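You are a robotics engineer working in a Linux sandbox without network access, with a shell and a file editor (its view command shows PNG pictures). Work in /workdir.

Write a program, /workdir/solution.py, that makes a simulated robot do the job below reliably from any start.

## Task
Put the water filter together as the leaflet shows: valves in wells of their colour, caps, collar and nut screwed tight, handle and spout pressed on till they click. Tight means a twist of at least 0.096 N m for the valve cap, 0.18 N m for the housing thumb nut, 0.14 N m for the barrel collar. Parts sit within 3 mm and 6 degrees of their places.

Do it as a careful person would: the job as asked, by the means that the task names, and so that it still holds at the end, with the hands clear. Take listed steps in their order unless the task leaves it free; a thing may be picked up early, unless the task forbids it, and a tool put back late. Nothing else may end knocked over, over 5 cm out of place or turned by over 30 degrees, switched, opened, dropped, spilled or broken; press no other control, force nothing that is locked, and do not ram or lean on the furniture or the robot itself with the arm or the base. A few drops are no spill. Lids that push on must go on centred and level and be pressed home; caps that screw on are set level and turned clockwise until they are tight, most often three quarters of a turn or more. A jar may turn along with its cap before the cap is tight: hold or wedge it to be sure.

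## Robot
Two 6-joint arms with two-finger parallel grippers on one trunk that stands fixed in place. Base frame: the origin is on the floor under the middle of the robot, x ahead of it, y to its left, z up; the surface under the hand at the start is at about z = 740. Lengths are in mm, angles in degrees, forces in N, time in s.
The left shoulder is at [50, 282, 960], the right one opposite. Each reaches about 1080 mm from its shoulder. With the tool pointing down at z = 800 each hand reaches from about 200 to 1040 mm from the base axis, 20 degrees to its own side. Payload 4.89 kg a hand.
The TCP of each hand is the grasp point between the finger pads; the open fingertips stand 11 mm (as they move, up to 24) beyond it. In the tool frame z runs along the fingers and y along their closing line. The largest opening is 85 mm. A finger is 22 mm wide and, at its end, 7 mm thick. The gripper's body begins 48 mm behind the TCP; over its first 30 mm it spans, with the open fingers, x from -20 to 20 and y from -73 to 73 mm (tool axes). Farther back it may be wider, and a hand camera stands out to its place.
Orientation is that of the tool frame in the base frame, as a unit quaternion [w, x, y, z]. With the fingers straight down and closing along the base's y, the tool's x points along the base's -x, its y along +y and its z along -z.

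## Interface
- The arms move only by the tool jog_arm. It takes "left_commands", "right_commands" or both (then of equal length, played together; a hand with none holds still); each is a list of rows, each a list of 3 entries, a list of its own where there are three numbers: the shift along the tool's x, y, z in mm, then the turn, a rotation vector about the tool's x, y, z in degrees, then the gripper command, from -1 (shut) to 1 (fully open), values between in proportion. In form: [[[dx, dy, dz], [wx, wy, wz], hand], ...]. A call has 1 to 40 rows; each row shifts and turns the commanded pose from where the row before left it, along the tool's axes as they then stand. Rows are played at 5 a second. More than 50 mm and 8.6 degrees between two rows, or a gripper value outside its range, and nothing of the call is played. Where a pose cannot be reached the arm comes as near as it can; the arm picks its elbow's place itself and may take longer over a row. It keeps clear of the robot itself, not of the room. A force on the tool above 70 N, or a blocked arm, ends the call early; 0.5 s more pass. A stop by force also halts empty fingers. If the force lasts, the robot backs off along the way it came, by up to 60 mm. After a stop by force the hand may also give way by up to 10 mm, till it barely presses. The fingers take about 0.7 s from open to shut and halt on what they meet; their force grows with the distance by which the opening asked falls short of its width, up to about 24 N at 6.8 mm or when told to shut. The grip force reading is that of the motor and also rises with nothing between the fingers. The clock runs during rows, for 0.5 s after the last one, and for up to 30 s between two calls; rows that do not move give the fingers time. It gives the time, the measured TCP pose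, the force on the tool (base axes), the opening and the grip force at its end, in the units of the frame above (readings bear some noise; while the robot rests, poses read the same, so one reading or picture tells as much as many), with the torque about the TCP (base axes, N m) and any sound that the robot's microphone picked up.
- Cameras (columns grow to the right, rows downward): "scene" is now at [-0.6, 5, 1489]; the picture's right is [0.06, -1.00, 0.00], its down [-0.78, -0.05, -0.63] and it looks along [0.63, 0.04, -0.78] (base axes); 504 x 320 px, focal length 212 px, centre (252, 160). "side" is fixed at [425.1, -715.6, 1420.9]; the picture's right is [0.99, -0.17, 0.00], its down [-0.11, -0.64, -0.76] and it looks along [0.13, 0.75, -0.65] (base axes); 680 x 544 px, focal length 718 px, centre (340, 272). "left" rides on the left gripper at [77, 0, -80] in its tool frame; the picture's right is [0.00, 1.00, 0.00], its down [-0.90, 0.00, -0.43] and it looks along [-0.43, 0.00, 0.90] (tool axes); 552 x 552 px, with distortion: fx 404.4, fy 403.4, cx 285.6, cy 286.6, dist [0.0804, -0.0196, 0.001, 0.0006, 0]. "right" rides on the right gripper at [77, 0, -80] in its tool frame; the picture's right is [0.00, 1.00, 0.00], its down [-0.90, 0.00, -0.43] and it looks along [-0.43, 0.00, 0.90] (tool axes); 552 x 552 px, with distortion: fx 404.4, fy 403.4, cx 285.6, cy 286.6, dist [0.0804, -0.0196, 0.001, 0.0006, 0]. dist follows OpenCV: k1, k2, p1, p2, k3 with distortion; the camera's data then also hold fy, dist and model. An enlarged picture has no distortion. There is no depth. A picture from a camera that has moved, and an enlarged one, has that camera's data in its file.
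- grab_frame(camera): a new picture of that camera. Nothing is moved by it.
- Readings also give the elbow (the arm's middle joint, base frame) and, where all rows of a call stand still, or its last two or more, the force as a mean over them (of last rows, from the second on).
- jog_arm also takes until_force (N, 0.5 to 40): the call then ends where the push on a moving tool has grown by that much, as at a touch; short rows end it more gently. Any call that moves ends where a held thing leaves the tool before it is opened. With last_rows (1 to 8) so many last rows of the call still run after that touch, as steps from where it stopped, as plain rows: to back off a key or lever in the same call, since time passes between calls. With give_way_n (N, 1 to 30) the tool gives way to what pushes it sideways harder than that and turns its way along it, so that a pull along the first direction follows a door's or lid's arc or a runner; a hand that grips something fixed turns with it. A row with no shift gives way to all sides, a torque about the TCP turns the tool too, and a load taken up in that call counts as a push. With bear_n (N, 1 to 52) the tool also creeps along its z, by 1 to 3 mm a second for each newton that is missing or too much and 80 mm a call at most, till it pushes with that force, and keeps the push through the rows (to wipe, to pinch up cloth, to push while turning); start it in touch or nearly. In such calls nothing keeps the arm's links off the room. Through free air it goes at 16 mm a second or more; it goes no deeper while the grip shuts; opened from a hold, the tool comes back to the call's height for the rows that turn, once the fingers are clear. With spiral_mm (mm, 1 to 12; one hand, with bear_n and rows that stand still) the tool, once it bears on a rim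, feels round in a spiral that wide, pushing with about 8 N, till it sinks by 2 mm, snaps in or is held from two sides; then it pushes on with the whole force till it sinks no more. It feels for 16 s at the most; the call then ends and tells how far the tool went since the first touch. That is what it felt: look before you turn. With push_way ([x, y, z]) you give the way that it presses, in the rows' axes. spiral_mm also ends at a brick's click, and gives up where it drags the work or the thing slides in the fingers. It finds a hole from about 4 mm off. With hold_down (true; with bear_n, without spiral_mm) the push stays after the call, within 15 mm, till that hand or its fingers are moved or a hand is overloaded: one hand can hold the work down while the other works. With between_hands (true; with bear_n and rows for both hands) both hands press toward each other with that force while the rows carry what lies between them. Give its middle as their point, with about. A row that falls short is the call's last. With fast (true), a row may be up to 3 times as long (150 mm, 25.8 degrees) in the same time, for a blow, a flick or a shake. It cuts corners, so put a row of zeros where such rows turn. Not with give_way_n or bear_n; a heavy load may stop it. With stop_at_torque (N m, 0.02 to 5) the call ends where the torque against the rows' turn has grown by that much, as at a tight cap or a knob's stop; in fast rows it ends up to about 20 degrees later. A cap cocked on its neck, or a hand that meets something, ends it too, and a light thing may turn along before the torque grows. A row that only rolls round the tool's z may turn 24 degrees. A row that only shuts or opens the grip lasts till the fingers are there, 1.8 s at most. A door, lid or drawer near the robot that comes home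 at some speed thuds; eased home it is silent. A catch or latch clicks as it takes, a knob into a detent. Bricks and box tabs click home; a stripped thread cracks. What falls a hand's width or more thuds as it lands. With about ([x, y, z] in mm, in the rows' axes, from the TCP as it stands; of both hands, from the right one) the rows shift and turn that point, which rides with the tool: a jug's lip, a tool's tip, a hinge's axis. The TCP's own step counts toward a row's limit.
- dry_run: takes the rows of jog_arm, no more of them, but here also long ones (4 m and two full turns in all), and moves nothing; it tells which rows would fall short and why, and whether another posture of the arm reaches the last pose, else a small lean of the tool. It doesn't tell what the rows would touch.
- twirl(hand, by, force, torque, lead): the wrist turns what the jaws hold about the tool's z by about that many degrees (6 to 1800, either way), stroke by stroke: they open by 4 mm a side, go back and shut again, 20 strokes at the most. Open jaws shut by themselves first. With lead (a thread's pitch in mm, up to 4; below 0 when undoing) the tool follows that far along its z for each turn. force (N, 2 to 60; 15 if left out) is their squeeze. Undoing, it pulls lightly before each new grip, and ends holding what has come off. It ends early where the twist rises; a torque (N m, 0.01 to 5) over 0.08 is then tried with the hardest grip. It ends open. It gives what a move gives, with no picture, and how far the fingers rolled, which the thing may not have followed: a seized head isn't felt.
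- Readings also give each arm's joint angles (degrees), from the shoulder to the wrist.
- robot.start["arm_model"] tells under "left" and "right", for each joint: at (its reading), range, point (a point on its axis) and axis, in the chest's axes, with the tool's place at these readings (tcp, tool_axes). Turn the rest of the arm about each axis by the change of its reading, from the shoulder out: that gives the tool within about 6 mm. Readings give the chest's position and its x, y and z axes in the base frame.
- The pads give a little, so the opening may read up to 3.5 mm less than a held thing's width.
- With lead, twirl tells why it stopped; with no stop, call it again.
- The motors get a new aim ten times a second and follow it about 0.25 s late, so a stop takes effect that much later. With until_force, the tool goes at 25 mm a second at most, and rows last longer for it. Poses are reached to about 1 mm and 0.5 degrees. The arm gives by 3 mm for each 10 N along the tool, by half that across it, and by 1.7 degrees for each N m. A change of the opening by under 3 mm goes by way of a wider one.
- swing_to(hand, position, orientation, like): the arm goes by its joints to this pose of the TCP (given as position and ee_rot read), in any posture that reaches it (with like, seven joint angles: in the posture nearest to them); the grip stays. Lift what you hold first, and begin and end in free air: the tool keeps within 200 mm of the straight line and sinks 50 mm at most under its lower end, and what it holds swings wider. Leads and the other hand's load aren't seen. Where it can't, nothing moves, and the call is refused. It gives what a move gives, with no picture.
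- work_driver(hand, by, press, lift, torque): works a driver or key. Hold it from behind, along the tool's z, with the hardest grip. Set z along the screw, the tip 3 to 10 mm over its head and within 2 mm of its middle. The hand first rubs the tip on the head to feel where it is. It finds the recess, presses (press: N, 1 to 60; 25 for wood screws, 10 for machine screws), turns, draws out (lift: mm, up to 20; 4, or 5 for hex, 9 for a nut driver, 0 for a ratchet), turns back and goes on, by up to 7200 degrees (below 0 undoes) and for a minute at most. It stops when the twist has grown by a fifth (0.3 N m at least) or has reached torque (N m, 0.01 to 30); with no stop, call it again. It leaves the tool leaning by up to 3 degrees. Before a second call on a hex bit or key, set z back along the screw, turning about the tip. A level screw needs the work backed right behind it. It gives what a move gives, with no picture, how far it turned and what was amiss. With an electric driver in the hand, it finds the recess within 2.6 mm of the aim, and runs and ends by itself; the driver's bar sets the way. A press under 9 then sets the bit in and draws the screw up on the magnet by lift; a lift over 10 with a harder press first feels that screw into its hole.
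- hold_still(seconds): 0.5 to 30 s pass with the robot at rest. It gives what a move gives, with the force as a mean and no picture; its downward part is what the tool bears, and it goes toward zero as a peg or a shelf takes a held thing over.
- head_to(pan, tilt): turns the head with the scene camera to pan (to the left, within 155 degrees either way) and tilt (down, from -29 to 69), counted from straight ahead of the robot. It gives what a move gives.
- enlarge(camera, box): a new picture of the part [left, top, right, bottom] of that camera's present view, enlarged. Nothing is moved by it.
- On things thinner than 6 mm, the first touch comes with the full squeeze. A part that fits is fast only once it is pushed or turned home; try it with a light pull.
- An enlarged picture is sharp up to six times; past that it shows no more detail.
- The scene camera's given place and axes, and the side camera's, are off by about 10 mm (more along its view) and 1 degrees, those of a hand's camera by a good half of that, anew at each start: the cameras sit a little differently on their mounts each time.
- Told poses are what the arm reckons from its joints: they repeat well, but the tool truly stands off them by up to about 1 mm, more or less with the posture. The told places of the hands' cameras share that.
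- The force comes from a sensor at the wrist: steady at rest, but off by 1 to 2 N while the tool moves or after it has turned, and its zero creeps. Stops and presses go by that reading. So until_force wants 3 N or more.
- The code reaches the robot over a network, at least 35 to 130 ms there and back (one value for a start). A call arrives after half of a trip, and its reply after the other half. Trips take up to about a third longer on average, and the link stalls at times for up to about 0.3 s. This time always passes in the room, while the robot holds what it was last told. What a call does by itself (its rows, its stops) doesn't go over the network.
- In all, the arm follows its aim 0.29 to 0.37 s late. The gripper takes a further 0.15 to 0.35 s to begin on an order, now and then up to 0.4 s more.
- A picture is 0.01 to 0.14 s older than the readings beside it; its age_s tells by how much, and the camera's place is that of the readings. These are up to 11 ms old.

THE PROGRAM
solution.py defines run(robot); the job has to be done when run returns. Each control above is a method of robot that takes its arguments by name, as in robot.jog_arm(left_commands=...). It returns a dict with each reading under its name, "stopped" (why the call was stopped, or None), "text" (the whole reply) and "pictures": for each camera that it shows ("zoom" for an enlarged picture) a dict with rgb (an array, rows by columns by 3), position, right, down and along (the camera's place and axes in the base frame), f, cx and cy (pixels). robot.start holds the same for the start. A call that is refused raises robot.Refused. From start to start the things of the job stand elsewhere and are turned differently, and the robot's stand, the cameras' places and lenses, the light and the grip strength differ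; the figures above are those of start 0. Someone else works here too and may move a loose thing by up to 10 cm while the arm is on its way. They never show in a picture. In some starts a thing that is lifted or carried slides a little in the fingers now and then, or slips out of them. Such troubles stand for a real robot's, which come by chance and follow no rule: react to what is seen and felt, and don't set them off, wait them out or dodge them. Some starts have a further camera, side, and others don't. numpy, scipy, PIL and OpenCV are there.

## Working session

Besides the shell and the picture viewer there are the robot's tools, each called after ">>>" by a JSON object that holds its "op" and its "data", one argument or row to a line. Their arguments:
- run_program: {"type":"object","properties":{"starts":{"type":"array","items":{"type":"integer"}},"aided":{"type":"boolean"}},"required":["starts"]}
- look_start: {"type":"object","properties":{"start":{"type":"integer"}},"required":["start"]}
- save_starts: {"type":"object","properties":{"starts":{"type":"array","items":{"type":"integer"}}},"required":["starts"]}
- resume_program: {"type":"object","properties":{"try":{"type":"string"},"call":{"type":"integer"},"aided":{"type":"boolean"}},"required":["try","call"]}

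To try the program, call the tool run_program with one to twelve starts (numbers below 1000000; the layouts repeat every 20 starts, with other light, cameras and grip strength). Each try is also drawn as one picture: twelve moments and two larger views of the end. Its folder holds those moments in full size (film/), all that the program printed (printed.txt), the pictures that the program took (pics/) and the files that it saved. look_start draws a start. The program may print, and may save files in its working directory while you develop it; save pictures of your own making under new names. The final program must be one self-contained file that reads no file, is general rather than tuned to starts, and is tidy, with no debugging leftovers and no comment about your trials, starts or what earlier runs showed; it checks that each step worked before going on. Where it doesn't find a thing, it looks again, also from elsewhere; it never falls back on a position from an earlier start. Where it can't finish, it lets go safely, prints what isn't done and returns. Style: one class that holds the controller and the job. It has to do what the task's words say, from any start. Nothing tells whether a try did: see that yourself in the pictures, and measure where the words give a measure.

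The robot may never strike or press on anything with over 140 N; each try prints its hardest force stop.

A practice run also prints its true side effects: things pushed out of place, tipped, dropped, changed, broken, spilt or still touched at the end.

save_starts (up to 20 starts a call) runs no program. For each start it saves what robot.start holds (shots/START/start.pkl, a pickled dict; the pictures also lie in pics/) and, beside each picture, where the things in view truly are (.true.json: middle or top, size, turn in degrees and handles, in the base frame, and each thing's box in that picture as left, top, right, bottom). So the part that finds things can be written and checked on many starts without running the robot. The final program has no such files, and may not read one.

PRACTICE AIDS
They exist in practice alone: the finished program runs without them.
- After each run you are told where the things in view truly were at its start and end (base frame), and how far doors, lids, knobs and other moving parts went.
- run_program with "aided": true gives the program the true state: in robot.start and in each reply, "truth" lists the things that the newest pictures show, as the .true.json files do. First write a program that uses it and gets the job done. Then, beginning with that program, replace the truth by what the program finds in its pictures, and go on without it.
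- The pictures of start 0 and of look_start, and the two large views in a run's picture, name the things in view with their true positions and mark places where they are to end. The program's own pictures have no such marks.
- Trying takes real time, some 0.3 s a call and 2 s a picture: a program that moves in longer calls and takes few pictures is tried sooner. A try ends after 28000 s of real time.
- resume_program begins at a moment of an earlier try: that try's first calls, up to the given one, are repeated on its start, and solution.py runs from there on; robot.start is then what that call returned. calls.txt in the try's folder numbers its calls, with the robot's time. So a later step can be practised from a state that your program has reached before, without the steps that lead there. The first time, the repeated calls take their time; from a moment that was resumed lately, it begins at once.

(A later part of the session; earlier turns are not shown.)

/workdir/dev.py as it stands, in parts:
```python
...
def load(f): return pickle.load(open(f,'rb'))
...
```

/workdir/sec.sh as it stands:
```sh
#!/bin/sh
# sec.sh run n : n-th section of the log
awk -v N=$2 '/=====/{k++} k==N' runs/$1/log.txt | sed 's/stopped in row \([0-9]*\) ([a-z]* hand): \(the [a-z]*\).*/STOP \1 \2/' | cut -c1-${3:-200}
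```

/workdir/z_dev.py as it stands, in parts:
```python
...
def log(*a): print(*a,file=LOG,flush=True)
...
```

```bash
cd /workdir && python - <<'EOF'
import re,ast
L=open('runs/012_start10/log.txt').read().split('\n')[2:]
def sh(t):
    if t.startswith('every'): return 'ok'
    m=re.search(r'\(row \d+: ([^;]*); short by ([\d.]+) mm and ([\d.]+)',t)
    return (m.group(1)[-22:]+' '+m.group(2)+'/'+m.group(3)) if m else t[-80:]
for l in L[:28]:
    i=l.index('[');print(l[:i],[sh(t).replace("meet the robot's ","")[-14:] for t in ast.literal_eval(l[i:])])
ok=[]
for l in L[28:]:
    if not l: continue
    m=re.search(r'span (\d+) gap (\d+) (\d+) minx (-?\d+) u (-?\d+) (.*)',l);sp,g,g2,mx,u=map(int,m.groups()[:5]);r=sh(m.group(6))
    if r=='ok': ok.append((sp,g,g2,mx,abs(u)))
    elif sp<810 and abs(u)<170: print(l[:m.start(6)],r)
import numpy as np
ok=np.array(ok);print(len(ok),np.sort(ok,0)[:4],np.sort(ok,0)[-3:])
import json,glob
P=[]
for i in range(20):
    d={}
    for f in glob.glob(f'shots/{i}/pics/*.true.json'):
        j=json.load(open(f));j=j if isinstance(j,list) else j.get('things',j)
        for t in j: d[(t['name'],tuple(t['centre']))]=1
    for n,c in d:
        if n in('leaflet','piston stand','filter base'): continue
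        a,b=np.hypot(c[0]-60,c[1]-420),np.hypot(c[0]-60,c[1]+420)
        if min(a,b)<320 or min(a,b)>830 or c[0]<290: print(i,n,c,round(a),round(b))
EOF
```

```text
left 264 322 226  [' body 29.0/0.0', ' body 29.0/0.0', ' body 55.0/0.0', ' body 32.0/0.0', ' body 29.0/0.0']
left 290 322 250  [' body 3.0/0.0', ' body 4.0/0.0', ' body 6.0/0.0', ' body 7.0/0.0', ' body 6.0/0.0']
left 310 322 269  [' body 15.0/0.0', ' body 14.0/0.0', ' body 13.0/0.0', ' body 15.0/0.0', ' body 14.0/0.0']
left 240 220 269  [' body 13.0/0.0', ' body 13.0/0.0', ' body 14.0/0.0', ' body 13.0/0.0', ' body 14.0/0.0']
left 200 150 304  ['ok', ' body 38.0/0.0', ' body 38.0/0.0', ' body 38.0/0.0', ' body 38.0/0.0']
left 200 0 443  ['ok', ' body 37.0/0.0', ' body 39.0/0.0', ' body 37.0/0.0', ' body 39.0/0.0']
left 170 0 434  [' body 38.0/0.0', ' body 38.0/0.0', ' body 38.0/0.0', ' body 38.0/0.0', ' body 38.0/0.0']
left 300 420 240  [' body 13.0/0.0', ' body 19.0/0.0', ' body 19.0/0.0', ' body 11.0/0.0', ' body 11.0/0.0']
left 320 420 260  [' body 33.0/0.0', ' body 34.0/0.0', ' body 34.0/0.0', ' body 33.0/0.0', ' body 34.0/0.0']
left 280 520 242  [' body 11.0/0.0', ' body 13.0/0.0', ' body 13.0/0.0', ' body 11.0/0.0', ' body 11.0/0.0']
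left 300 520 260  [' body 34.0/0.0', ' body 33.0/0.0', ' body 33.0/0.0', ' body 34.0/0.0', ' body 33.0/0.0']
left 250 600 262  [' body 30.0/0.0', ' body 30.0/0.0', ' body 30.0/0.0', ' body 30.0/0.0', ' body 29.0/0.0']
left 264 -322 770  ['ok', 'ok', 'ok', 'ok', 'ok']
left 220 -400 835  ['ok', 'ok', ' body 6.0/0.0', 'r arm 82.0/0.0', ' body 48.0/0.0']
right 264 322 226  [' body 31.0/0.0', ' body 31.0/0.0', ' body 58.0/0.0', ' body 31.0/0.0', ' body 29.0/0.0']
right 290 322 250  [' body 6.0/0.0', ' body 49.0/0.0', ' body 49.0/0.0', ' body 49.0/0.0', ' body 4.0/0.0']
right 310 322 269  [' body 14.0/0.0', ' body 15.0/0.0', ' body 15.0/0.0', ' body 15.0/0.0', ' body 15.0/0.0']
right 240 220 269  [' body 14.0/0.0', ' body 14.0/0.0', ' body 14.0/0.0', ' body 14.0/0.0', ' body 15.0/0.0']
right 200 150 304  [' body 38.0/0.0', ' body 38.0/0.0', ' body 38.0/0.0', ' body 39.0/0.0', 'ok']
right 200 0 443  [' body 38.0/0.0', ' body 37.0/0.0', ' body 38.0/0.0', ' body 38.0/0.0', 'ok']
right 170 0 434  [' body 39.0/0.0', ' body 39.0/0.0', ' body 39.0/0.0', ' body 39.0/0.0', ' body 38.0/0.0']
right 300 420 240  [' body 11.0/0.0', ' body 13.0/0.0', ' body 15.0/0.0', ' body 15.0/0.0', ' body 13.0/0.0']
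right 320 420 260  [' body 34.0/0.0', ' body 33.0/0.0', ' body 35.0/0.0', ' body 33.0/0.0', ' body 33.0/0.0']
right 280 520 242  [' body 11.0/0.0', ' body 12.0/0.0', ' body 12.0/0.0', ' body 12.0/0.0', ' body 12.0/0.0']
right 300 520 260  [' body 34.0/0.0', ' body 33.0/0.0', ' body 33.0/0.0', ' body 33.0/0.0', ' body 33.0/0.0']
right 250 600 262  [' body 29.0/0.0', ' body 30.0/0.0', ' body 30.0/0.0', ' body 30.0/0.0', ' body 30.0/0.0']
right 264 -322 770  ['ok', 'ok', 'ok', 'ok', 'ok']
right 220 -400 835  ['er arm 5.0/0.0', 'r arm 14.0/0.0', 'r arm 49.0/0.0', 'r arm 34.0/0.0', 'r arm 36.0/0.0']
T [ 648. -180.] [ 0.8  0.2 -0.6] span 675 gap 840 762 minx 400 u -131  uld meet the other arm 79.0/22.0
T [432. -27.] [-0.6 -0.1 -0.8] span 577 gap 582 672 minx 511 u -150  uld meet the other arm 42.0/16.0
T [679. 200.] [ 0.2  0.6 -0.8] span 554 gap 657 668 minx 527 u 89  uld meet the other arm 29.0/4.0
T [ 611. -151.] [ 0.3  0.6 -0.8] span 748 gap 794 855 minx 472 u 114  uld meet the other arm 47.0/6.0
T [843. -85.] [ 0.6  0.5 -0.6] span 788 gap 932 886 minx 612 u -116  uld meet the other arm 14.0/3.0
T [560. -25.] [ 0.5  0.4 -0.8] span 560 gap 669 673 minx 374 u 86  uld meet the other arm 88.0/12.0
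T [558.  79.] [-0.1  0.6 -0.8] span 628 gap 604 726 minx 520 u 143  uld meet the other arm 63.0/21.0
T [ 283. -106.] [ 0.6 -0.3 -0.8] span 370 gap 571 467 minx 104 u 31   meet the robot's body 24.0/0.0
T [ 600. -191.] [-0.  -0.6 -0.8] span 608 gap 815 713 minx 526 u -58  uld meet the other arm 5.0/1.0
T [594. 144.] [-0.4  0.5 -0.8] span 651 gap 601 743 minx 608 u 154  uld meet the other arm 20.0/3.0
T [ 474. -371.] [-0.5 -0.7 -0.6] span 714 gap 893 821 minx 512 u 100  uld meet the other arm 17.0/2.0
T [515.  39.] [-0.6  0.1 -0.8] span 643 gap 594 731 minx 597 u -169  uld meet the other arm 35.0/7.0
T [ 610. -256.] [ 0.6  0.1 -0.8] span 704 gap 871 806 minx 398 u 53  uld meet the other arm 45.0/3.0
T [297. 532.] [ 0.6  0.3 -0.8] span 103 gap 262 106 minx 80 u -89   meet the robot's body 23.0/4.0
T [ 445. -262.] [ 0.3  0.6 -0.8] span 776 gap 783 877 minx 327 u 130  uld meet the other arm 98.0/10.0
T [353. -62.] [-0.6 -0.2 -0.8] span 504 gap 564 608 minx 420 u -134  uld meet the other arm 19.0/6.0
T [ 322. -376.] [-0.6 -0.3 -0.8] span 724 gap 838 833 minx 401 u -107  uld meet the other arm 54.0/11.0
T [ 610. -253.] [ 0.3 -0.8 -0.6] span 620 gap 869 684 minx 486 u 158  uld meet the other arm 65.0/12.0
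T [731. 121.] [ 0.7  0.5 -0.6] span 567 gap 735 651 minx 493 u -134  uld meet the other arm 46.0/20.0
T [287.  26.] [-0.7  0.4 -0.6] span 556 gap 455 628 minx 420 u 7  uld meet the other arm 68.0/9.0
T [322. 276.] [ 0.1 -0.6 -0.8] span 100 gap 298 232 minx 139 u -123   meet the robot's body 44.0/0.0
T [ 255. -287.] [-0.5  0.4 -0.8] span 781 gap 733 868 minx 332 u -166  uld meet the other arm 47.0/14.0
T [ 287. -432.] [-0.7 -0.4 -0.6] span 748 gap 882 856 minx 401 u 76  uld meet the other arm 65.0/4.0
T [ 704. -367.] [ 0.4 -0.5 -0.8] span 778 gap 1017 862 minx 553 u -9  uld meet the other arm 37.0/3.0
T [ 845. -287.] [ 0.5 -0.7 -0.6] span 804 gap 1057 863 minx 674 u 166  uld meet the other arm 43.0/8.0
T [766. -59.] [ 0.6 -0.1 -0.8] span 625 gap 853 712 minx 545 u 12  uld meet the other arm 74.0/6.0
T [ 243. -127.] [ 0.8 -0.  -0.6] span 436 gap 577 536 minx 24 u -117   meet the robot's body 32.0/0.0
61 [[228 182 333 145   0]
 [235 208 334 172   4]
 [255 245 343 198  11]
 [260 290 346 221  14]] [[774 826 865 770 172]
 [799 840 872 816 174]
 [802 923 884 834 174]]
1 carbon core (322.0, -295.0, 775.0) 761 290
3 red valve (825.0, -47.0, 751.0) 896 851
5 blue valve (244.0, -2.0, 751.0) 460 457
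5 valve cap (272.0, 164.0, 753.0) 332 621
5 pump handle (313.0, 266.0, 756.0) 296 731
7 red valve (257.0, 105.0, 751.0) 372 561
7 valve cap (364.0, 382.0, 753.0) 306 858
7 housing thumb nut (250.0, -182.0, 747.0) 631 305
7 barrel collar (315.0, 296.0, 748.0) 284 760
10 blue valve (246.0, -28.0, 751.0) 485 434
10 valve cap (321.0, 506.0, 753.0) 275 962
10 valve cap (264.0, 323.0, 753.0) 226 770
13 seal (332.0, -255.0, 760.0) 728 318
16 red valve (355.0, 398.0, 751.0) 296 870
16 filter housing (265.0, -47.0, 782.0) 510 426
18 red valve (343.0, 294.0, 751.0) 310 768
19 red valve (261.0, 308.0, 751.0) 230 755
19 valve cap (369.0, 354.0, 753.0) 316 833
19 housing thumb nut (257.0, -239.0, 747.0) 688 268
19 spout (279.0, 198.0, 771.0) 312 656
```

```bash
cd /workdir && cat > stats.py <<'EOF'
import re,sys,glob,collections
D=collections.defaultdict(lambda:collections.defaultdict(list))
for pat in sys.argv[1:]:
  for f in glob.glob(f'runs/{pat}/log.txt'):
    cur=None;prev=None;n=0
    for l in open(f):
        if l.startswith('====='): cur=l[6:].strip()
        m=re.match(r'  fit (\w+) \[(.*)\] m ([\d.]+)',l)
        if m and cur:
            n=n+1 if prev==m.group(1) else 0;prev=m.group(1)
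            if prev in('pick','offer','inspect') or (prev=='measure_hold' and n==0): D[cur][prev[:4]+str(n)].append(float(m.group(3)))
            if prev=='inspect' and n==1: D[cur]['dz'].append(float(m.group(2).split()[2]))
        else: prev=None
        if cur and 'first touch' in l: D[cur]['spiral'].append(1)
for k,d in D.items(): print(k[:22].ljust(22),*[f'{a} {min(v):.2f}-{max(v):.2f}' if a!='spiral' else f'spirals {len(v)}' for a,v in d.items()])
EOF
python stats.py '011*' '008*'; for r in 106 109 112; do grep -c . runs/011_start$r/log.txt; awk '/=====/{n=$2$3} /stroke<screw/ && $5>19 {printf "%s %s>%s ", substr(n,1,9), $5, ($0~/stopped/)? gensub(/.*stopped in row ([0-9]+).*/,"\\1",1):"-"} END{print ""}' runs/011_start$r/log.txt; done; ./sec.sh 011_start109 12 170 | tail -24 | head -20
```

```text
blue valve blue well   pick0 0.64-0.85 meas0 0.62-0.77 offe0 0.48-0.62 insp0 0.67-0.75 insp1 0.57-0.73 dz -2.84--0.12
red valve red well     pick0 0.61-0.83 meas0 0.56-0.84 offe0 0.57-0.66 insp0 0.68-0.75 insp1 0.57-0.75 dz -2.30-0.25
valve cap blue well    pick0 0.55-0.70 meas0 0.70-0.80 offe0 0.50-0.64 insp0 0.74-0.83 insp1 0.75-0.91 dz 0.23-1.11 spirals 1
valve cap red well     pick0 0.62-0.79 meas0 0.75-0.83 offe0 0.50-0.57 insp0 0.77-0.86 insp1 0.77-0.90 dz -0.03-0.95
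seal rod               pick0 0.66-0.92 meas0 0.49-0.87 offe0 0.39-0.78 insp0 0.68-0.86 insp1 0.46-0.93 dz -2.45-4.63 spirals 1
carbon core rod        pick0 0.60-0.79 meas0 0.80-0.92 offe0 0.55-0.88 spirals 3 insp0 0.67-0.82 insp1 0.75-0.91 dz -2.32-0.12
ceramic element rod    pick0 0.66-0.86 meas0 0.53-0.78 offe0 0.59-0.83 insp0 0.64-0.77 insp1 0.75-0.86 dz -0.44-0.90
filter housing rod     pick0 0.00-0.78 meas0 0.62-0.67 offe0 0.72-0.79 insp0 0.67-0.83 insp1 0.63-0.82 dz -1.55-0.49 spirals 1
housing thumb nut rod  pick0 0.48-0.61 meas0 0.54-0.67 offe0 0.69-0.79 insp0 0.67-0.75 insp1 0.59-0.79 dz -0.51-0.20
piston barrel          pick0 0.58-0.65 meas0 0.54-0.83 offe0 0.80-0.98 insp0 0.63-0.72 insp1 0.27-0.66 dz -2.70-0.67
barrel collar barrel   pick0 0.37-0.50 meas0 0.62-0.65 offe0 0.54-0.74 insp0 0.59-0.74 insp1 0.53-0.70 dz -0.74-0.04
pump handle barrel     pick0 0.58-0.77 meas0 0.48-0.60 offe0 0.42-0.61 insp0 0.54-0.69 insp1 0.26-0.71 dz -1.27--0.29
spout nipple           pick0 0.46-0.61 meas0 0.43-0.54 offe0 0.63-0.77 insp0 0.70-0.77 insp1 0.73-0.86 dz -0.56-1.71
584
valvecap 24>19 valvecap 20>4 valvecap 30>20 valvecap 20>4 housingth 34>- housingth 34>4 housingth 20>4 barrelcol 34>20 barrelcol 20>4 
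557
valvecap 30>26 valvecap 20>4 valvecap 30>19 valvecap 20>5 housingth 34>- housingth 34>10 housingth 20>8 barrelcol 34>19 barrelcol 20>4 
559
valvecap 30>23 valvecap 20>4 valvecap 30>19 valvecap 20>4 housingth 34>- housingth 34>5 housingth 20>4 barrelcol 34>16 barrelcol 20>5 
#355 718.9 l sink<lower<insert 11 [-59.68  -0.05 128.2 ] L[ 0.3  0.2 77.9] F [-0.3, 0.5, -0.8] T [-0.08, -0.04, 0.02] w 48.6 31.9 j6 77.8 
#356 719.8 l settle<insert 1 [-59.78  -0.06 128.3 ] L[ 0.2  0.2 78. ] F [-0.3, 0.8, -0.6] T [-0.12, -0.04, 0.0] w 48.6 32.2 j6 77.8 
#357 721.7 l sink<lower<insert 6 [-60.38  -0.08 122.  ] L[-0.4  0.2 71.7] F [0.6, -0.4, 0.4] T [0.07, 0.09, 0.0] w 48.6 31.8 j6 77.8 
#358 723.0 l grip 1 [515.3   9.3 862. ]  F [0.5, -0.2, 0.5] T [0.03, 0.07, 0.01] w 60.2 0.1 j6 78.0 
#359 724.2 l move 3 [515.4   9.4 862. ]  F [0.5, -0.4, 0.5] T [0.07, 0.07, 0.0] w 60.2 0.0 j6 77.7 
#360 727.6 l screw 6 [-59.77  -0.16 123.9 ]  F [-3.3, -5.6, -0.4] T [0.31, -0.54, 0.04] w 48.6 30.9 j6 159.9 
#361 731.7 l stroke<screw 17 [-59.87  -0.16 121.8 ]  F [13.7, 4.6, 2.7] T [-0.94, 2.15, -0.17] w 48.6 30.9 j6 -160.0 
#362 737.8 l screw 16 [-60.26  -0.47 121.2 ]  F [0.0, 0.3, 2.9] T [-0.03, 0.12, -0.01] w 48.6 31.0 j6 160.0 
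#363 741.9 l stroke<screw 17 [-59.85  -0.76 119.  ]  F [8.7, 8.7, 2.9] T [-0.99, 1.91, -0.16] w 48.6 31.5 j6 -159.9 
#364 748.1 l screw 16 [-59.87  -0.16 118.4 ]  F [-0.6, -0.1, 0.4] T [0.01, -0.07, 0.0] w 48.6 32.0 j6 159.7 
#365 752.2 l stroke<screw 17 [-59.96  -0.46 116.1 ]  F [12.7, 6.2, 3.4] T [-0.91, 2.01, -0.17] w 48.6 32.1 j6 -160.3 
#366 758.4 l screw 16 [-60.17  -0.27 115.5 ]  F [0.3, -0.4, 0.2] T [0.08, 0.04, -0.01] w 48.6 31.7 j6 159.8 
#367 760.4 l stroke<screw 7 [-60.1    0.43 115.1 ]  F [2.7, 2.6, 2.5] T [-0.22, 0.51, -0.01] w 48.6 31.7 j6 80.1 
#368 762.9 l screw 7 [-60.08   0.13 114.2 ]  F [-0.2, 0.2, -0.3] T [-0.02, -0.03, -0.01] w 60.2 0.1 j6 159.8 
#369 764.6 l screw 3 [-59.88  -0.06 114.3 ]  F [0.0, -0.3, 0.1] T [0.04, -0.01, 0.0] w 48.6 31.3 j6 159.8 
#370 771.0 l stroke<screw 34 [-60.08   0.03 113.9 ]  F [1.1, 1.1, 0.5] T [-0.13, 0.15, -0.26] w 48.3 30.8 j6 119.9 STOP 19 the torque
#371 773.1 l screw 5 [-60.08  -0.07 114.7 ]  F [-0.4, 0.7, -0.6] T [-0.1, -0.05, 0.0] w 60.5 0.1 j6 153.5 
#372 774.8 l screw 3 [-60.17  -0.27 114.9 ]  F [-0.5, 0.2, -0.8] T [-0.02, -0.07, 0.0] w 48.6 31.8 j6 153.4 
#373 776.2 l stroke<screw 20 [-60.17  -0.27 114.9 ]  F [1.0, 0.7, 1.0] T [-0.09, 0.13, -0.26] w 48.6 31.9 j6 150.2 STOP 4 the torque
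#374 777.5 l grip<let_go 1 [515.1   9.2 854.9]  F [0.7, 0.1, 0.7] T [-0.01, 0.11, 0.0] w 62.7 0.1 j6 150.3 
```

```bash
cd /workdir && for r in 106:11 109:10 112:10; do ./sec.sh 011_start${r%:*} ${r#*:} 150 | tail -17 | head -11 | cut -d' ' -f4- ; ./sec.sh 011_start${r%:*} ${r#*:} 150 | tail -2 | head -1; done; ./sec.sh 011_start106 6 170 | tail -12;./sec.sh 011_start112 6 170 | tail -12 | head -7
```

```text
stroke<screw 17 [ 63.98  -0.07 140.2 ]  F [-2.7, -10.9, -6.6] T [1.54, -0.44, -0.28] w 29.9 36.9 j6 -160.1 
screw 16 [ 63.8    0.02 140.2 ]  F [0.1, 0.2, 0.5] T [0.05, -0.03, 0.04] w 29.3 36.9 j6 159.6 
stroke<screw 12 [ 63.84   0.11 139.5 ]  F [-1.7, -7.2, -4.7] T [1.06, -0.25, -0.18] w 29.3 36.6 j6 -40.1 
screw 12 [ 64.07  -0.11 137.7 ]  F [0.5, 0.7, 0.1] T [-0.12, 0.08, 0.0] w 41.2 0.1 j6 160.1 
screw 3 [ 64.16  -0.15 137.7 ]  F [0.0, 0.3, 0.2] T [-0.14, 0.06, 0.02] w 29.6 37.0 j6 160.1 
stroke<screw 34 [ 64.12  -0.24 137.5 ]  F [-0.6, -2.9, -2.1] T [0.38, -0.08, 0.07] w 29.6 37.0 j6 85.2 
screw 6 [ 63.98  -0.07 139.2 ]  F [-0.6, 0.0, -0.9] T [0.0, -0.08, -0.02] w 40.9 0.1 j6 152.5 
screw 3 [ 63.98  -0.07 139.3 ]  F [0.1, 0.3, -0.4] T [-0.02, -0.02, 0.0] w 29.3 37.4 j6 152.5 
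stroke<screw 34 [ 63.98  -0.07 139.3 ]  F [0.3, -0.5, 0.4] T [0.1, -0.03, -0.16] w 29.3 36.6 j6 147.8 STOP 4 the torque
screw 4 [ 63.98  -0.07 139.2 ]  F [-0.2, -0.5, -0.3] T [0.07, -0.03, -0.01] w 41.2 0.1 j6 146.7 
screw 3 [ 63.98  -0.07 139.3 ]  F [0.2, -0.1, 0.1] T [0.02, 0.03, 0.01] w 29.3 37.1 j6 146.7 
  fit inspect [ 0.26  0.38  0.    0.    0.   -0.16] m 0.67 sh 1.00
stroke<screw 17 [ 63.79  -0.47 139.7 ]  F [1.5, -7.6, 6.3] T [0.56, 0.56, -0.06] w 29.4 31.9 j6 160.1 
screw 16 [ 63.88  -0.26 139.  ]  F [0.2, 0.8, -0.1] T [0.09, 0.05, 0.03] w 30.1 31.7 j6 -160.1 
stroke<screw 12 [ 63.88  -0.36 138.5 ]  F [1.4, -4.0, 3.2] T [0.36, 0.33, 0.0] w 30.1 31.6 j6 39.7 
screw 12 [ 63.78  -0.37 138.5 ]  F [0.2, 0.4, 0.1] T [-0.07, 0.03, 0.01] w 40.6 0.0 j6 -159.8 
screw 3 [ 63.78  -0.37 138.6 ]  F [0.6, 0.6, 0.2] T [-0.04, 0.07, -0.01] w 29.1 32.0 j6 -159.7 
stroke<screw 34 [ 63.69  -0.47 138.2 ]  F [0.7, -1.1, 0.7] T [0.1, 0.05, 0.1] w 29.1 32.2 j6 -85.1 
screw 6 [ 64.29  -0.55 138.6 ]  F [-0.4, -0.3, 0.0] T [0.05, -0.05, 0.01] w 41.3 0.1 j6 -152.8 
screw 3 [ 63.89  -0.46 138.8 ]  F [0.0, 1.7, 0.7] T [0.1, -0.03, -0.01] w 29.4 32.2 j6 -152.8 
stroke<screw 34 [ 64.07   0.04 138.2 ]  F [0.2, 0.0, 0.6] T [0.08, -0.07, -0.19] w 29.1 31.4 j6 -135.4 STOP 10 the torque
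screw 4 [ 63.97  -0.06 138.8 ]  F [0.2, 0.1, 0.0] T [-0.01, 0.02, -0.03] w 41.3 0.1 j6 -146.5 
screw 3 [ 63.97  -0.06 138.9 ]  F [0.3, 0.3, 0.0] T [-0.15, -0.05, 0.0] w 30.1 32.3 j6 -146.4 
  fit inspect [ 0.03  0.06 -0.   -0.    0.    0.07] m 0.71 sh 1.00
stroke<screw 17 [ 64.26  -0.79 139.8 ]  F [1.2, 0.3, 0.1] T [-0.19, -0.17, 0.01] w 29.9 35.5 j6 159.9 
screw 16 [ 64.25  -0.39 139.3 ]  F [0.4, -0.9, 0.1] T [-0.11, -0.03, 0.02] w 29.2 35.8 j6 -159.7 
stroke<screw 12 [ 64.18  -1.29 138.5 ]  F [-1.6, -1.4, -1.0] T [-0.11, -0.04, 0.0] w 29.2 36.0 j6 40.2 
screw 12 [ 63.85  -0.2  138.7 ]  F [0.7, 0.0, 0.4] T [0.0, 0.09, 0.0] w 41.0 0.1 j6 -160.1 
screw 3 [ 64.35  -0.18 138.8 ]  F [0.5, -1.7, 0.8] T [-0.09, 0.05, 0.0] w 29.5 36.0 j6 -160.1 
stroke<screw 34 [ 64.76  -0.57 138.3 ]  F [0.8, -3.3, 0.2] T [-0.17, -0.05, 0.12] w 29.5 35.7 j6 -85.4 
screw 6 [ 63.77  -0.9  138.4 ]  F [0.5, -0.9, -0.1] T [0.13, 0.09, 0.0] w 40.7 0.1 j6 -152.5 
screw 3 [ 64.27  -0.89 138.5 ]  F [-0.1, -2.9, 0.3] T [0.0, 0.04, 0.0] w 29.2 36.0 j6 -152.5 
stroke<screw 34 [ 64.27  -0.89 138.5 ]  F [-0.4, -0.6, 0.1] T [0.0, -0.05, -0.27] w 29.2 35.7 j6 -146.4 STOP 5 the torque
screw 4 [ 64.26  -0.79 138.5 ]  F [0.0, -0.7, -0.1] T [0.13, -0.01, -0.03] w 41.0 0.1 j6 -146.5 
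screw 3 [ 64.26  -0.79 138.5 ]  F [-0.5, 0.1, 0.2] T [0.0, -0.09, -0.03] w 29.2 35.7 j6 -146.0 
  fit inspect [ 0.04 -0.25  0.    0.    0.   -0.5 ] m 0.68 sh 0.95
  fit measure_hold [-0.34  0.01  0.18  0.   -0.25  0.  ] m 0.92 sh 0.47
  fit measure_hold [-0.34  0.01  0.18  0.   -0.25  0.  ] m 0.92 sh 0.47
  fit offer [-0.38  0.09 -0.   -0.    0.    0.  ] m 0.55 sh 0.72
#208 430.8 l move<offer 3 [ 63.88  -0.19 198.7 ] L[ -0.   -0.2 106.2] F [-0.1, -0.7, -0.4] T [0.11, -0.02, -0.01] w 22.0 36.5 j6 -0.4 
#209 432.3 l sink<lower<insert 4 [ 63.82   0.16 191.7 ] L[-0.1  0.2 99.2] F [-0.1, -0.2, 0.1] T [0.03, -0.02, 0.01] w 22.0 37.0 j6 -0.4 
#210 437.8 l sink<lower<insert 29 [ 64.16   0.89 105.9 ] L[ 0.3  0.9 13.4] F [0.4, -0.7, -1.0] T [-0.04, -0.06, -0.02] w 22.0 36.9 j6 -0.4 STOP 24 the force
#211 439.9 l sink<lower<insert 7 [64.16  0.89 96.6 ] L[0.4 1.  4.1] F [1.8, -2.6, 1.2] T [0.01, -0.04, 0.02] w 22.0 36.9 j6 -0.4 
#212 441.5 l grip<let_go 1 [619.3  18.  835.9]  F [0.2, -0.3, 0.6] T [0.06, 0.02, 0.0] w 35.7 0.1 j6 -0.4 
#213 443.6 l move<let_go 7 [619.8  18.5 964.9]  F [0.3, 0.1, -0.1] T [-0.01, 0.04, -0.03] w 35.7 0.1 j6 -0.4 
  pic 41 inspect
  fit inspect [ 1.08  0.36  0.    0.    0.   -0.05] m 0.77 sh 0.84
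  fit inspect [ 0.    0.   -1.58 -0.   -0.    0.  ] m 0.91 sh 1.00
  fit offer [ 1.59 -0.43 -0.    0.   -0.    0.  ] m 0.65 sh 0.78
#216 438.9 l move<offer 3 [ 64.49  -1.17 198.7 ] L[  0.   -0.4 105.6] F [2.0, -1.2, -0.3] T [0.14, 0.28, -0.01] w 21.2 35.8 j6 80.2 
#217 440.3 l sink<lower<insert 3 [ 64.59  -0.97 193.1 ] L[  0.1  -0.1 100. ] F [-0.3, -0.7, -0.4] T [0.08, -0.05, 0.0] w 21.2 35.5 j6 80.2 
#218 442.4 l sink<lower<insert 30 [ 64.08  -0.89 187.4 ] L[-0.5 -0.1 94.3] F [-0.2, 1.4, -0.7] T [0.03, 0.1, -0.01] w 21.2 36.0 j6 80.2 STOP 7 the force
#219 443.9 l sink<lower<insert 25 [ 64.5   -1.27 175.7 ] L[-0.5 -0.6 82.6] F [-0.3, 0.6, 1.1] T [0.05, -0.06, 0.01] w 21.2 35.7 j6 80.3 STOP 5 the force
#220 445.1 l sink<lower<insert 24 [ 64.6   -1.27 175.8 ] L[-0.3 -0.5 82.7] F [0.3, 0.0, -0.5] T [0.03, 0.04, -0.01] w 21.2 36.3 j6 80.3 STOP 3 the force
#221 452.4 l lower<insert 2 [63.88 -0.89 97.3 ] L[-1.4 -0.3  4.2] F [0.1, 0.3, 1.3] T [-0.06, 0.01, 0.01] w 21.2 35.7 j6 80.3 the left tool went since the first touch: [0
```

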